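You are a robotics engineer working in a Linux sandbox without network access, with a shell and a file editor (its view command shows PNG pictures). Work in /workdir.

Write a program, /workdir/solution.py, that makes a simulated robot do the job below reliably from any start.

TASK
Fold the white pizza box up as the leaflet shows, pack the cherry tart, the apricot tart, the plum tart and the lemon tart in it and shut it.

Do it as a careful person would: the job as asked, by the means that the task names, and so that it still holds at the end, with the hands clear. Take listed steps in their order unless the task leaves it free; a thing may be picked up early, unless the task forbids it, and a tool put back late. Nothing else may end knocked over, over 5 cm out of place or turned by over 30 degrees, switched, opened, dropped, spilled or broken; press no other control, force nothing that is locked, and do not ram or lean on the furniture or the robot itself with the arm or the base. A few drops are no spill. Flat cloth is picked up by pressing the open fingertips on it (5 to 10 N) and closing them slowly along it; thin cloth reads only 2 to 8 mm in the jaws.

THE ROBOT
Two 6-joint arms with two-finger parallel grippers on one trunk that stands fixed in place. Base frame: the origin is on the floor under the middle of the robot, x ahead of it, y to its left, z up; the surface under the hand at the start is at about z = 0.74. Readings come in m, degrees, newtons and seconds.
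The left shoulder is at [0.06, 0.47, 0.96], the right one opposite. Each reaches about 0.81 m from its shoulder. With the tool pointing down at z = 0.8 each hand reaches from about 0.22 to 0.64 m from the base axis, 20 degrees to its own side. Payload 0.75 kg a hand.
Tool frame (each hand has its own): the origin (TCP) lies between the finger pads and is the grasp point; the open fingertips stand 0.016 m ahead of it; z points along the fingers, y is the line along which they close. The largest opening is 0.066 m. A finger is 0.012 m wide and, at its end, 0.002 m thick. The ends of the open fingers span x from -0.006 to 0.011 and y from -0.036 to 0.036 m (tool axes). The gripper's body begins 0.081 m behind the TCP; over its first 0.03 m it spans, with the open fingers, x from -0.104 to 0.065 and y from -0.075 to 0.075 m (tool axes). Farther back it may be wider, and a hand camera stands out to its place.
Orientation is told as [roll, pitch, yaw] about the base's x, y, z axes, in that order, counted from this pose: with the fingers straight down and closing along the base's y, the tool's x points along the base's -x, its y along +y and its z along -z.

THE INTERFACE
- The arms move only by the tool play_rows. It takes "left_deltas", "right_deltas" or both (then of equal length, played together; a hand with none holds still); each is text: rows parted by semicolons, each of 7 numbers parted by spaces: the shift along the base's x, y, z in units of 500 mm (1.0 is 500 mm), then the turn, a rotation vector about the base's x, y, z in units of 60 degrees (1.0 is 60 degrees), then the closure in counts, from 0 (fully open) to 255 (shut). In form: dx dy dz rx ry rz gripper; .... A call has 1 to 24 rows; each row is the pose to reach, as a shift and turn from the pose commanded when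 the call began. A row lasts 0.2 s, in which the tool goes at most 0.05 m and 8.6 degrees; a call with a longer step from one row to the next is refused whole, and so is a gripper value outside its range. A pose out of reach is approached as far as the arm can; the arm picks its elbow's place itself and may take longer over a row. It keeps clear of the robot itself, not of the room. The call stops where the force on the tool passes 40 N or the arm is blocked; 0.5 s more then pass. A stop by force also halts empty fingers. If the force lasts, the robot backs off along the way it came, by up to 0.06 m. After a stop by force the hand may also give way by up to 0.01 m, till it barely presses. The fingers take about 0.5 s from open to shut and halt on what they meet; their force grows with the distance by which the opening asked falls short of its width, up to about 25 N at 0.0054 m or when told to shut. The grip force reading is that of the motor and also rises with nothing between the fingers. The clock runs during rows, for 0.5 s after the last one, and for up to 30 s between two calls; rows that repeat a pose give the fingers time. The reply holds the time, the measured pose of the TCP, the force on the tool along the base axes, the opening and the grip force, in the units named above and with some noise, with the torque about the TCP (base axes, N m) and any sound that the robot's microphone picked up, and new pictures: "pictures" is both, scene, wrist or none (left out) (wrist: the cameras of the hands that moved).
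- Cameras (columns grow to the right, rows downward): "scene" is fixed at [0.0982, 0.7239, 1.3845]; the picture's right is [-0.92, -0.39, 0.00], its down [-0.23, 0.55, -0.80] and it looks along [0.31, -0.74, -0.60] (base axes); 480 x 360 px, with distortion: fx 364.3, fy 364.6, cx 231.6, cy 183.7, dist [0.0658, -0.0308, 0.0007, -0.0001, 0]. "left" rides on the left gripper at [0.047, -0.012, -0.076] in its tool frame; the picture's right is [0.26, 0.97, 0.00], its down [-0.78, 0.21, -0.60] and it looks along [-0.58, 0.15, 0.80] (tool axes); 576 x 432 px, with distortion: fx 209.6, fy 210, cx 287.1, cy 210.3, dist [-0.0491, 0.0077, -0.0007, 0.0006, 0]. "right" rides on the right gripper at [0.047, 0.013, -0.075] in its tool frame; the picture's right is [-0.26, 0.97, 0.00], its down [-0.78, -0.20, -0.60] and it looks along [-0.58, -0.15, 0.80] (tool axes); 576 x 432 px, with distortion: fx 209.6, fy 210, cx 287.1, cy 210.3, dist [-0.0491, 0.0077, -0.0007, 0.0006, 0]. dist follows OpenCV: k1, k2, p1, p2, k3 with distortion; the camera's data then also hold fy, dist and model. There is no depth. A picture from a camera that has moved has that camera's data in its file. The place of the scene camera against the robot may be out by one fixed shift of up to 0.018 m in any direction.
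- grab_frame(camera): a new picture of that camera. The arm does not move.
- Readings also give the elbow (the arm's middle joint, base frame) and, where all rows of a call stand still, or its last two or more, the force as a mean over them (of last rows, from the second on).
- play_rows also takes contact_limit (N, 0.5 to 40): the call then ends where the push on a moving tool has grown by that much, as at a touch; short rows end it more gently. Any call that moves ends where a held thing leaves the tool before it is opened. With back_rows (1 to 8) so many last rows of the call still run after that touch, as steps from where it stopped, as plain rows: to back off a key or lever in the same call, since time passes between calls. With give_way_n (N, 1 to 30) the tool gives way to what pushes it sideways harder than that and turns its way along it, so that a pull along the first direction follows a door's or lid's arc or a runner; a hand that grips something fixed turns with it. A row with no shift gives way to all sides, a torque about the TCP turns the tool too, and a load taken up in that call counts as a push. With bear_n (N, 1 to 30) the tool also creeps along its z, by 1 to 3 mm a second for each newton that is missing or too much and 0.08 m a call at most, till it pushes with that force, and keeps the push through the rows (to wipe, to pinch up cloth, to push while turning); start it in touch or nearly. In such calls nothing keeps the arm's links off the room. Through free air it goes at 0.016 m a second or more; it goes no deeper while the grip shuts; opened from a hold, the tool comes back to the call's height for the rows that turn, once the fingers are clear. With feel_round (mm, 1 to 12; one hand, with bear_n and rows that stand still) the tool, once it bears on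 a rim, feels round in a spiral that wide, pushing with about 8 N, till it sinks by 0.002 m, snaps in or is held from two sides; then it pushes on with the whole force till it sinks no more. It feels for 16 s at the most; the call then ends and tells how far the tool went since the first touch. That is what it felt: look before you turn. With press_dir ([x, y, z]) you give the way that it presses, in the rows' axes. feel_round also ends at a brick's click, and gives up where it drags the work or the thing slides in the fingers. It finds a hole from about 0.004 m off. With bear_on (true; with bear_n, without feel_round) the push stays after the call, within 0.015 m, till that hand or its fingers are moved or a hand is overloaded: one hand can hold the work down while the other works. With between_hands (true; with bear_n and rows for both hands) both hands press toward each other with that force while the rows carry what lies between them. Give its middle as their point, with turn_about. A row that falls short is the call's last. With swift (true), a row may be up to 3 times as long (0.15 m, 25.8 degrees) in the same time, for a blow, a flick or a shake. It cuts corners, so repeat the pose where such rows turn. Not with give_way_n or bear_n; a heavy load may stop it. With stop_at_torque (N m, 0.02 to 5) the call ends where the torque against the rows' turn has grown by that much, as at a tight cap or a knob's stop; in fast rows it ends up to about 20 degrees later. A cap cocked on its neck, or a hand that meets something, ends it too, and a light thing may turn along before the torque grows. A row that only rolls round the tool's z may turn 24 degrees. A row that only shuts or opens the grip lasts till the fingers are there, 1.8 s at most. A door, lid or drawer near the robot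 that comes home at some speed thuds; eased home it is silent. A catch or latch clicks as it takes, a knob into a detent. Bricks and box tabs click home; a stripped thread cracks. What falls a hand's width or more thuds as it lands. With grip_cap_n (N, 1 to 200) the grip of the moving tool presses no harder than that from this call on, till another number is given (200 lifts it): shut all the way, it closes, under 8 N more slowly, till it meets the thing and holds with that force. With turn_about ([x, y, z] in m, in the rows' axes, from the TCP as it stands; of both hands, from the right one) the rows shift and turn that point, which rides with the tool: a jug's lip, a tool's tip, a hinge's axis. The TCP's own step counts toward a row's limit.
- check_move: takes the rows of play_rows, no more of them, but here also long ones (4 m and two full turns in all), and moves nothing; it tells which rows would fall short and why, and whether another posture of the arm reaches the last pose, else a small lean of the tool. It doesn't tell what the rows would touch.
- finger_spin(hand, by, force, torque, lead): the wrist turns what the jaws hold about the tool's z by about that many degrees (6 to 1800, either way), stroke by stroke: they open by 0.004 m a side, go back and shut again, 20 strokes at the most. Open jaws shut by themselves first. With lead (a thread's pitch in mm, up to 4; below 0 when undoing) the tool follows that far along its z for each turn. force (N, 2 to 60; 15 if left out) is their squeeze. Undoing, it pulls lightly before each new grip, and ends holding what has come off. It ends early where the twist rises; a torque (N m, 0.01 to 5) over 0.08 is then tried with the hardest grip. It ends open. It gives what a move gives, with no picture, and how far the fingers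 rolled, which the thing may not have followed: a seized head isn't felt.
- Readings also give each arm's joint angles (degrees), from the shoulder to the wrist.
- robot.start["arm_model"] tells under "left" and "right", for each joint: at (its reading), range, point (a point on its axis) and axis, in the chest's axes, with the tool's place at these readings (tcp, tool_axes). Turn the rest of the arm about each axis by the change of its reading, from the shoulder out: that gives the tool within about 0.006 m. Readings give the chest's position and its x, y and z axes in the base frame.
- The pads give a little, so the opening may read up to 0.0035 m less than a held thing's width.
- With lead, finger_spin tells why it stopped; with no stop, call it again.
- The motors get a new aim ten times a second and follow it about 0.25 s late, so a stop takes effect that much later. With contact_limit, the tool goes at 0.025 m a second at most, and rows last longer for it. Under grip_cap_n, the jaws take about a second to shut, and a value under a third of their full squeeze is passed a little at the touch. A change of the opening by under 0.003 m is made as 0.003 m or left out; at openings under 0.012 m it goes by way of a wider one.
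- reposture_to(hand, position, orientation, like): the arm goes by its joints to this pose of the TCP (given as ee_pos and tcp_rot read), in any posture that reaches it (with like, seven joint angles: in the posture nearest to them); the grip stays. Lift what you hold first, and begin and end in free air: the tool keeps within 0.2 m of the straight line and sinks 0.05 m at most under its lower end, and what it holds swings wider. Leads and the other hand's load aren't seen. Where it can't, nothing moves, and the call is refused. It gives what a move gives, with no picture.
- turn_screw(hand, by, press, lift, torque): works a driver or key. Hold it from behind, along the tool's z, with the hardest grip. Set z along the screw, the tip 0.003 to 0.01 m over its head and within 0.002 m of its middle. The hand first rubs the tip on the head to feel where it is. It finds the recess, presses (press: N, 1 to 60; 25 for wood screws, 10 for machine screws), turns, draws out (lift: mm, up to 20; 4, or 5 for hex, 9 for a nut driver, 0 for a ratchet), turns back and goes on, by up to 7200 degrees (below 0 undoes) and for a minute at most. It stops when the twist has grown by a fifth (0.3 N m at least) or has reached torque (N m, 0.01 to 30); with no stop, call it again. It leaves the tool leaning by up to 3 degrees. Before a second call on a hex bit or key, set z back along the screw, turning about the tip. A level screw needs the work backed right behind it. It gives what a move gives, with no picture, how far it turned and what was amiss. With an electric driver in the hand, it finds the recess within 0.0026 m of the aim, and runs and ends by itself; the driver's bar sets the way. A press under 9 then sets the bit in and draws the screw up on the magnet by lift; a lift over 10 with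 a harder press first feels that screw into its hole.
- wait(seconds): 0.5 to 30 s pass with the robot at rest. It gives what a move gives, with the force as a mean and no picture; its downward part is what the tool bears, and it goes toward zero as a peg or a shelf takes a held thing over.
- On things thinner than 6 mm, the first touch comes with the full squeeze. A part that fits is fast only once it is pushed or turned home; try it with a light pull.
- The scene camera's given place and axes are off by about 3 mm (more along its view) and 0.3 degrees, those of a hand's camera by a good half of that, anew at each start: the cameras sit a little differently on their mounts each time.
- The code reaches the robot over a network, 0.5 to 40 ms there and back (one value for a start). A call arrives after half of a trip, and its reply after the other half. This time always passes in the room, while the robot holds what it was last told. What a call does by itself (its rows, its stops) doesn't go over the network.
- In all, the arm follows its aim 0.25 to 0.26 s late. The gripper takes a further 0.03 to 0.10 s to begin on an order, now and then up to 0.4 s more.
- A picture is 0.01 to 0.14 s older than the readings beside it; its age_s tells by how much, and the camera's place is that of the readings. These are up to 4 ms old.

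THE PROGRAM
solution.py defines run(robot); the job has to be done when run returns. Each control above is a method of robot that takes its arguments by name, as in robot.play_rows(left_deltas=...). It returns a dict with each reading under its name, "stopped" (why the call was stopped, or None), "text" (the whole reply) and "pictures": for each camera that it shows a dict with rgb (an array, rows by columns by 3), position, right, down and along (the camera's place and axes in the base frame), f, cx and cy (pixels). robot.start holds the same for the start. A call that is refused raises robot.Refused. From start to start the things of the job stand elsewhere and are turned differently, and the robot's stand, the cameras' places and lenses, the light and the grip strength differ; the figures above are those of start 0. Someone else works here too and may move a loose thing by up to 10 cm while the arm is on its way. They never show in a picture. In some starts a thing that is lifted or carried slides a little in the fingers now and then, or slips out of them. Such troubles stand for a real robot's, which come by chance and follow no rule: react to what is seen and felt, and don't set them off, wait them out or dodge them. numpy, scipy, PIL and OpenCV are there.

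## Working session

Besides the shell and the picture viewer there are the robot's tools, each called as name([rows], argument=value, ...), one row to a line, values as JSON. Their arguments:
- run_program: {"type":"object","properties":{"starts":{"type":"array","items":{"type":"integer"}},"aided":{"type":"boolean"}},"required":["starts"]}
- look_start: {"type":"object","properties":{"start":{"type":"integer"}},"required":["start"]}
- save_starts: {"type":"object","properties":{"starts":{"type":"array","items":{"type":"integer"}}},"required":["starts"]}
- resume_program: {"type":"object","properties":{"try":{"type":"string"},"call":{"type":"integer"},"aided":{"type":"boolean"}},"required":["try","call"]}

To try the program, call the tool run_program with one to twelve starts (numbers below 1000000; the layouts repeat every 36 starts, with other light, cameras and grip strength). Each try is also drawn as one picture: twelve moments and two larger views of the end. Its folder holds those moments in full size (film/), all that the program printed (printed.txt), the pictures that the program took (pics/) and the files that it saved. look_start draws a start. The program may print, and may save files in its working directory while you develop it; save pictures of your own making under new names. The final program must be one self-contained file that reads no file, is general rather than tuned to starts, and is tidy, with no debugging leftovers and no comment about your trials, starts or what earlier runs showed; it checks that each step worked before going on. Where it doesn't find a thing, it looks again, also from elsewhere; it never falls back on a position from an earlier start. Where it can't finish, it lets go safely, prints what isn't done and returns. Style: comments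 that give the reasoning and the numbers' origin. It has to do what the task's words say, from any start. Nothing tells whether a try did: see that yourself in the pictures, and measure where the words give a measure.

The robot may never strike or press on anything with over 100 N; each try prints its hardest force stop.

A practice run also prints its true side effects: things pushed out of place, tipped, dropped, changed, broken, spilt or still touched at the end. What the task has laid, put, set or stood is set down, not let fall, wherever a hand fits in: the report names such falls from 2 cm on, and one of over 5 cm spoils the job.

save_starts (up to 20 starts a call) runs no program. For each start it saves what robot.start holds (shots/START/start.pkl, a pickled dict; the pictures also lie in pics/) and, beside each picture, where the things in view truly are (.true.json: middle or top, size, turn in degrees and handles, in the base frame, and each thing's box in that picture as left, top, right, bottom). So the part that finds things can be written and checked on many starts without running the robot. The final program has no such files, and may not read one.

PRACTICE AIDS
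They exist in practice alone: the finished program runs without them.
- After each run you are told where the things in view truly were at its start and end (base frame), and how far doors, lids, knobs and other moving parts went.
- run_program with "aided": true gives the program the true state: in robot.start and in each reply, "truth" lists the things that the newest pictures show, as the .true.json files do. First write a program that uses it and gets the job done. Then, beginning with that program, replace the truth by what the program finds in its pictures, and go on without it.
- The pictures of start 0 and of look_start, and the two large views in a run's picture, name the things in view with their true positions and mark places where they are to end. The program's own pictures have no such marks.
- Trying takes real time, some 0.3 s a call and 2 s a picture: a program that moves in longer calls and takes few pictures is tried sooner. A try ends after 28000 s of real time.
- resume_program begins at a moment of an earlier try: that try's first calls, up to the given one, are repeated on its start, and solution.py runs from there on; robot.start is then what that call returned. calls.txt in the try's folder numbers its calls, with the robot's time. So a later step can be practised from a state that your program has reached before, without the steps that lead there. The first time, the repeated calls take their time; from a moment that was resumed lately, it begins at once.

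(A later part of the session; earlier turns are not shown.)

```bash
cd /workdir; ls src runs | head -150; wc -l src/*.py
```

```text
runs:
003_start0
004_start0
005_start0
005_start14
005_start18
006_start0
007_start1
007_start2
008_start22
009_start22
010_start22
011_start22
012_start22
013_start22
014_start22
015_start22
016_start22
017_start22
018_start22
019_start22
020_start22
021_start22
022_start8
023_start8
024_start8
025_start8
026_start8
027_start8
028_start8
029_start8
030_start8
031_start8
032_start8
033_start8
034_start8
035_start8
036_start8
037_start8
038_start8
039_start8
040_start8
041_start8
042_start8
043_start8
044_start8
045_start8
046_start8
047_start8
048_start8
049_start8
050_start8

src:
a_arm.py
b_box.py
c_see.py
d_move.py
d_work.py
e1.py
e10.py
e11.py
e12.py
e13.py
e14.py
e15.py
e16.py
e17.py
e18.py
e19.py
e2.py
e20.py
e21.py
e22.py
e23.py
e24.py
e25.py
e26.py
e27.py
e28.py
e29.py
e3.py
e30.py
e4.py
e5.py
e6.py
e7.py
e8.py
e9.py
lib0.py
x_common.py
z_dbg.py
  146 src/a_arm.py
  123 src/b_box.py
  291 src/c_see.py
  122 src/d_move.py
   38 src/d_work.py
   24 src/e1.py
   12 src/e10.py
   20 src/e11.py
   16 src/e12.py
   23 src/e13.py
   16 src/e14.py
   18 src/e15.py
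   31 src/e16.py
   20 src/e17.py
   11 src/e18.py
   12 src/e19.py
   22 src/e2.py
   14 src/e20.py
   31 src/e21.py
   29 src/e22.py
   19 src/e23.py
   14 src/e24.py
   12 src/e25.py
   17 src/e26.py
   16 src/e27.py
   13 src/e28.py
   19 src/e29.py
   14 src/e3.py
   16 src/e30.py
   17 src/e4.py
   15 src/e5.py
   15 src/e6.py
   17 src/e7.py
   21 src/e8.py
   16 src/e9.py
   59 src/lib0.py
  151 src/x_common.py
   64 src/z_dbg.py
 1534 total
```

```bash
cd /workdir; cat src/a_arm.py src/b_box.py
```

```text
import numpy as np
import cv2
from scipy.ndimage import gaussian_filter1d, map_coordinates
from scipy.spatial.transform import Rotation

MM = 0.001
DEG = np.pi / 180
UP = np.array([0.0, 0.0, 1.0])
HANDS = ("left", "right")
TABLE = 0.74                            # height of the work surface
DOWNWARD = np.diag([-1.0, 1.0, -1.0])   # tool axes at roll = pitch = yaw = 0
JOINTS = [0, 1, 3, 4, 5, 6]             # the third of the seven readings is a dummy


def unit(v):
    return np.asarray(v, float) / np.linalg.norm(v)


def skew(v):
    return np.array([[0, -v[2], v[1]], [v[2], 0, -v[0]], [-v[1], v[0], 0]])


def turn(v):
    """Rotation matrix of a rotation vector."""
    angle = np.sqrt(v[0] ** 2 + v[1] ** 2 + v[2] ** 2)
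    k = skew(v) / max(angle, 1e-12)
    return np.eye(3) + np.sin(angle) * k + (1 - np.cos(angle)) * k @ k


def turn_of(R):
    return Rotation.from_matrix(R).as_rotvec()


def tool_axes(reading):
    return Rotation.from_euler("xyz", reading, degrees=True).as_matrix() @ DOWNWARD


class Chain:
    """Kinematics of one arm; joint angles are in radians."""

    def __init__(self, model, chest):
        self.axis = [unit(model["axis"][j]) for j in JOINTS]
        self.point = [np.add(model["point"][j], chest) for j in JOINTS]
        self.zero = np.radians(model["at"])[JOINTS]
        self.limits = np.radians(model["range"])[JOINTS]
        self.tcp = np.add(model["tcp"], chest)
        self.tool = Rotation.from_matrix(np.transpose(model["tool_axes"])).as_matrix()

    def forward(self, q):
        """TCP, tool axes, and each joint's axis and place."""
        R, t, axes, points = np.eye(3), np.zeros(3), [], []
        for axis, point, angle in zip(self.axis, self.point, q - self.zero):
            axes.append(R @ axis)
            points.append(R @ point + t)
            R = R @ turn(axis * angle)
            t = points[-1] - R @ point
        return R @ self.tcp + t, R @ self.tool, np.array(axes), np.array(points)

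    def inverse(self, p, R, q):
        """Joint angles near q for a pose, and by how much they miss it (m)."""
        q = np.array(q, float)
        for _ in range(40):
            p1, R1, axes, points = self.forward(q)
            error = np.r_[p - p1, 0.2 * turn_of(R @ R1.T)]
            if np.abs(error).max() < 2e-6:
                break
            J = np.vstack([np.cross(axes, p1 - points).T, 0.2 * axes.T])
            step = np.linalg.solve(J.T @ J + 1e-6 * np.eye(6), J.T @ error)
            q = np.clip(q + step / max(1.0, np.abs(step).max() / 0.3), *self.limits.T)
        return q, np.linalg.norm(error)


TIP = np.array([4.5, 0.0, 16.0]) * MM   # middle of the fingertips in the tool frame
FULL_WIDTH = 0.066
SOFTNESS = np.array([0.3, 0.27, 0.16, 0.7, 0.5, 1.0]) * DEG     # of the joints, per N m; measured

# What is learnt about each arm from the pictures, with the spread expected beforehand:
# joint zero errors, shift and turn of its foot, shift and turn of its camera on the hand,
# and flex of the joints under the hand's weight (per metre of lever).
ZERO, FOOT_SHIFT, FOOT_TURN = slice(0, 6), slice(6, 9), slice(9, 12)
EYE_SHIFT, EYE_TURN, FLEX = slice(12, 15), slice(15, 18), slice(18, 24)
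ARM_SPREAD = np.r_[np.array([1, 1, 1, 2.5, 2, 3.5]) * DEG, [5 * MM] * 3, [0.5 * DEG] * 3,
                   [1.8 * MM] * 3, [0.2 * DEG] * 3, np.array([0.01, 2, 2, 8, 5, 0.01]) * DEG]


def levers(p, R, axes, points):
    """Lever of the hand's weight (0.12 m behind the TCP) about each joint."""
    return np.einsum("ij,ij->i", np.cross(p - 0.12 * R[:, 2] - points, -UP), axes)


class Arm:
    """One arm: its readings, and the map between them and the true pose of the hand."""

    def __init__(self, name, start, errors):
        self.name = name
        self.chain = Chain(start["arm_model"][name], start["chest position"])
        self.errors = errors            # view into the estimator's state
        self.read(start)
        self.goal = self.q.copy()       # joint angles last aimed at
        self.sent = self.chain.forward(self.q)[:2]      # pose last commanded
        self.way = np.zeros(6)          # direction in which each joint last turned
        self.trim = np.zeros((2, 6))    # learnt extra lead per direction and joint
        self.opening = self.width       # opening last asked for
        self.push = np.zeros(3)         # force last asked of the fingertips

    def read(self, reply):
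        self.reading = np.array(reply[self.name + "_ee_pos"]), tool_axes(reply[self.name + "_tcp_rot"])
        near = np.radians(reply[self.name + "_joint angles"])[JOINTS]
        self.q = self.chain.inverse(*self.reading, near)[0]
        self.width = reply[self.name + "_width"]

    def true_pose(self, q, slack=0.0):
        """Like Chain.forward, with the learnt errors applied."""
        e, foot = self.errors, self.chain.point[0]
        p, R, axes, points = self.chain.forward(q + e[ZERO] + slack + e[FLEX] * levers(*self.chain.forward(q)))
        T = turn(e[FOOT_TURN])
        shift = foot + e[FOOT_SHIFT]
        return T @ (p - foot) + shift, T @ R, axes @ T.T, (points - foot) @ T.T + shift

    def tip_pose(self, q=None):
        p, R = self.true_pose(self.q if q is None else q)[:2]
        return p + R @ TIP, R

    def joints_for(self, tip, R, near):
        """Readings at which the fingertips truly are at this pose, and the miss (m)."""
        e, foot = self.errors, self.chain.point[0]
        T = turn(e[FOOT_TURN]).T
        q, miss = self.chain.inverse(T @ (tip - R @ TIP - foot - e[FOOT_SHIFT]) + foot, T @ R, near + e[ZERO])
        return q - e[ZERO] - e[FLEX] * levers(*self.chain.forward(q - e[ZERO])), miss

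    def lead(self, q, way):
        """How far the command must lie beyond q for the joints to arrive at q.

        A soft joint sags under the hand's weight and trails by its friction, which at the
        shoulder grows with the load. The figures are measured, in degrees.
        """
        lever = levers(*self.chain.forward(q))
        sag = np.array([0, 3.05, 1.1, 6, 2, 0]) * lever
        friction = np.array([0.18, 0.5 + 1.4 * abs(lever[1]), 0.45, 0.2, 0.2, 0.2])
        trim = self.trim.mean(0) + way * (self.trim[1] - self.trim[0]) / 2
        return (way * friction - sag) * DEG + trim

    def give(self, q, push):
        """How far the joints give way when the fingertips push with this force."""
        p, R, axes, points = self.chain.forward(q)
        return SOFTNESS * (np.cross(axes, p + R @ TIP - points) @ push)


# ---------------------------------------------------------------------------------------------
# The box. Its frame lies in the middle of the floor, half way through the card, with y toward
# the lid. All figures are millimetres measured on the flat blank; "+" and "-" name the two
# halves along x.

CARD = 2.8 * MM
SIDES = (-1, 1)


def strip(half, y0, y1):
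    return [(-half, y0), (half, y0), (half, y1), (-half, y1)]


def make_panels():
    """name -> (parent, point on the hinge, hinge axis, convex outline)."""
    panels = {
        "floor": (None, (0, 0), (1, 0), strip(91.5, -96.6, 96.6)),
        "front": ("floor", (0, -96.6), (-1, 0), strip(91.5, -144.6, -96.6)),
        "top": ("front", (0, -144.6), (-1, 0), strip(88.5, -151.4, -144.6)),
        "inner": ("top", (0, -151.4), (-1, 0), [(-87, -199), (87, -199), (88.4, -151.4), (-88.4, -151.4)]),
        "back": ("floor", (0, 96.6), (1, 0), strip(91.5, 96.6, 144.6)),
        "lid": ("back", (0, 144.6), (1, 0), strip(86.9, 144.6, 327.4)),
        "flap": ("lid", (0, 327.4), (1, 0), [(-82, 327.4), (82, 327.4), (72, 367), (-72, 367)]),
    }
    for s in SIDES:
        def mirrored(points):
            return [(s * x, y) for x, y in points][::s]
        side = named("side", s)
        panels[side] = ("floor", (s * 91.5, 0), (0, -s), mirrored(
            [(91.5, -93.2), (139.5, -93.2), (139.5, 93.2), (91.5, 93.2)]))
        panels[named("front ear", s)] = (side, (0, -93.2), (-1, 0), mirrored(
            [(94, -154), (129.5, -154), (137.8, -132), (137.8, -93.2), (94, -93.2)]))
        panels[named("back ear", s)] = (side, (0, 93.2), (1, 0), mirrored(
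            [(94, 93.2), (138, 93.2), (138, 127), (128.6, 147.2), (94, 147.2)]))
        panels[named("wing", s)] = ("lid", (s * 86.9, 0), (0, -s), mirrored(
            [(86.9, 149), (99, 153), (112, 166.5), (127, 193.5), (127, 304.3), (86.9, 321)]))
    return {name: (parent, np.r_[point, 0] * MM, np.r_[axis, 0.0], np.array(outline) * MM)
            for name, (parent, point, axis, outline) in panels.items()}


def named(part, s):
    return part + ("+" if s > 0 else "-")


PANELS = make_panels()
NAMES = list(PANELS)


def lineage(name):
    return [] if name == "floor" else lineage(PANELS[name][0]) + [name]


def panel_frames(R, origin, angles):
    """name -> (R, t) that carries a point of the flat blank to its place; angles by NAMES."""
    frames = {"floor": (R, origin)}
    for name, angle in zip(NAMES[1:], angles[1:]):
        parent, point, axis, _ = PANELS[name]
        Rp, tp = frames[parent]
        Rc = Rp @ turn(axis * angle)
        frames[name] = Rc, tp + Rp @ point - Rc @ point
    return frames


def outline_edges(outline):
    """Start, direction, outward normal and length of each edge of an anticlockwise outline."""
    step = np.roll(outline, -1, 0) - outline
    length = np.linalg.norm(step, axis=1)
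    along = step / length[:, None]
    return outline, along, along[:, ::-1] * [1, -1], length


EDGES = {name: outline_edges(PANELS[name][3]) for name in NAMES}


def on_hinge(name, point):
    _, origin, axis, _ = PANELS[name]
    return name != "floor" and abs(np.cross(axis, np.r_[point, 0] - origin)[2]) < 0.1 * MM


def make_marks():
    """Points along the lines that show in a picture: (panel, point, outward normal, kind)."""
    marks = []
    for k, name in enumerate(NAMES[1:], 1):
        children = [c for c in NAMES if PANELS[c][0] == name]
        for start, along, out, length in zip(*EDGES[name]):
            middle = start + along * length / 2
            if length < 15 * MM or any(on_hinge(c, middle) for c in children):
                continue
            kind = HINGE if on_hinge(name, middle) else CUT
            for t in np.linspace(4 * MM, length - 4 * MM, max(2, int(length / (5.5 * MM)))):
                point = start + along * t
                if name == "inner" and out[1] < -0.9:       # two tabs stand out by 3 mm
                    if min(abs(abs(point[0]) - x * MM) for x in (33.5, 67.5)) < 3 * MM:
                        continue
                    point = point + out * 3 * MM * (33.5 * MM < abs(point[0]) < 67.5 * MM)
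                marks.append((k, *point, 0, *out, 0, kind))
    for x in np.arange(38, 66, 4.5):                        # the two slots in the floor
        marks += [(0, s * x * MM, -89.8 * MM, 0, 0, 1, 0, SLOT) for s in SIDES]
    marks = np.array(marks)
    return marks[:, 0].astype(int), marks[:, 1:4], marks[:, 4:7], marks[:, 7].astype(int)


CUT, HINGE, SLOT = range(3)
MARK_PANEL, MARK_POINT, MARK_OUT, MARK_KIND = make_marks()
MOVED_BY = np.array([[hinge in lineage(name) for hinge in NAMES] for name in NAMES])


def first_hit(frames, eye, points):
    """Panel that the ray from eye through each point meets first (-1: none), and how far off."""
    rays = points - eye
    rays = rays / np.linalg.norm(rays, axis=1)[:, None]
    which, reach = np.full(len(rays), -1), np.full(len(rays), np.inf)
    for k, name in enumerate(NAMES):
        R, t = frames[name]
        origin, local = R.T @ (eye - t), rays @ R
        far = -origin[2] / np.where(np.abs(local[:, 2]) < 1e-6, 1e-6, local[:, 2])
        start, _, out, _ = EDGES[name]
        outside = ((origin[:2] + far[:, None] * local[:, :2]) @ out.T - (start * out).sum(1)).max(1)
        hit = (far > 0) & (far < reach) & (outside < 0)
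        which[hit], reach[hit] = k, far[hit]
    return which, reach
```

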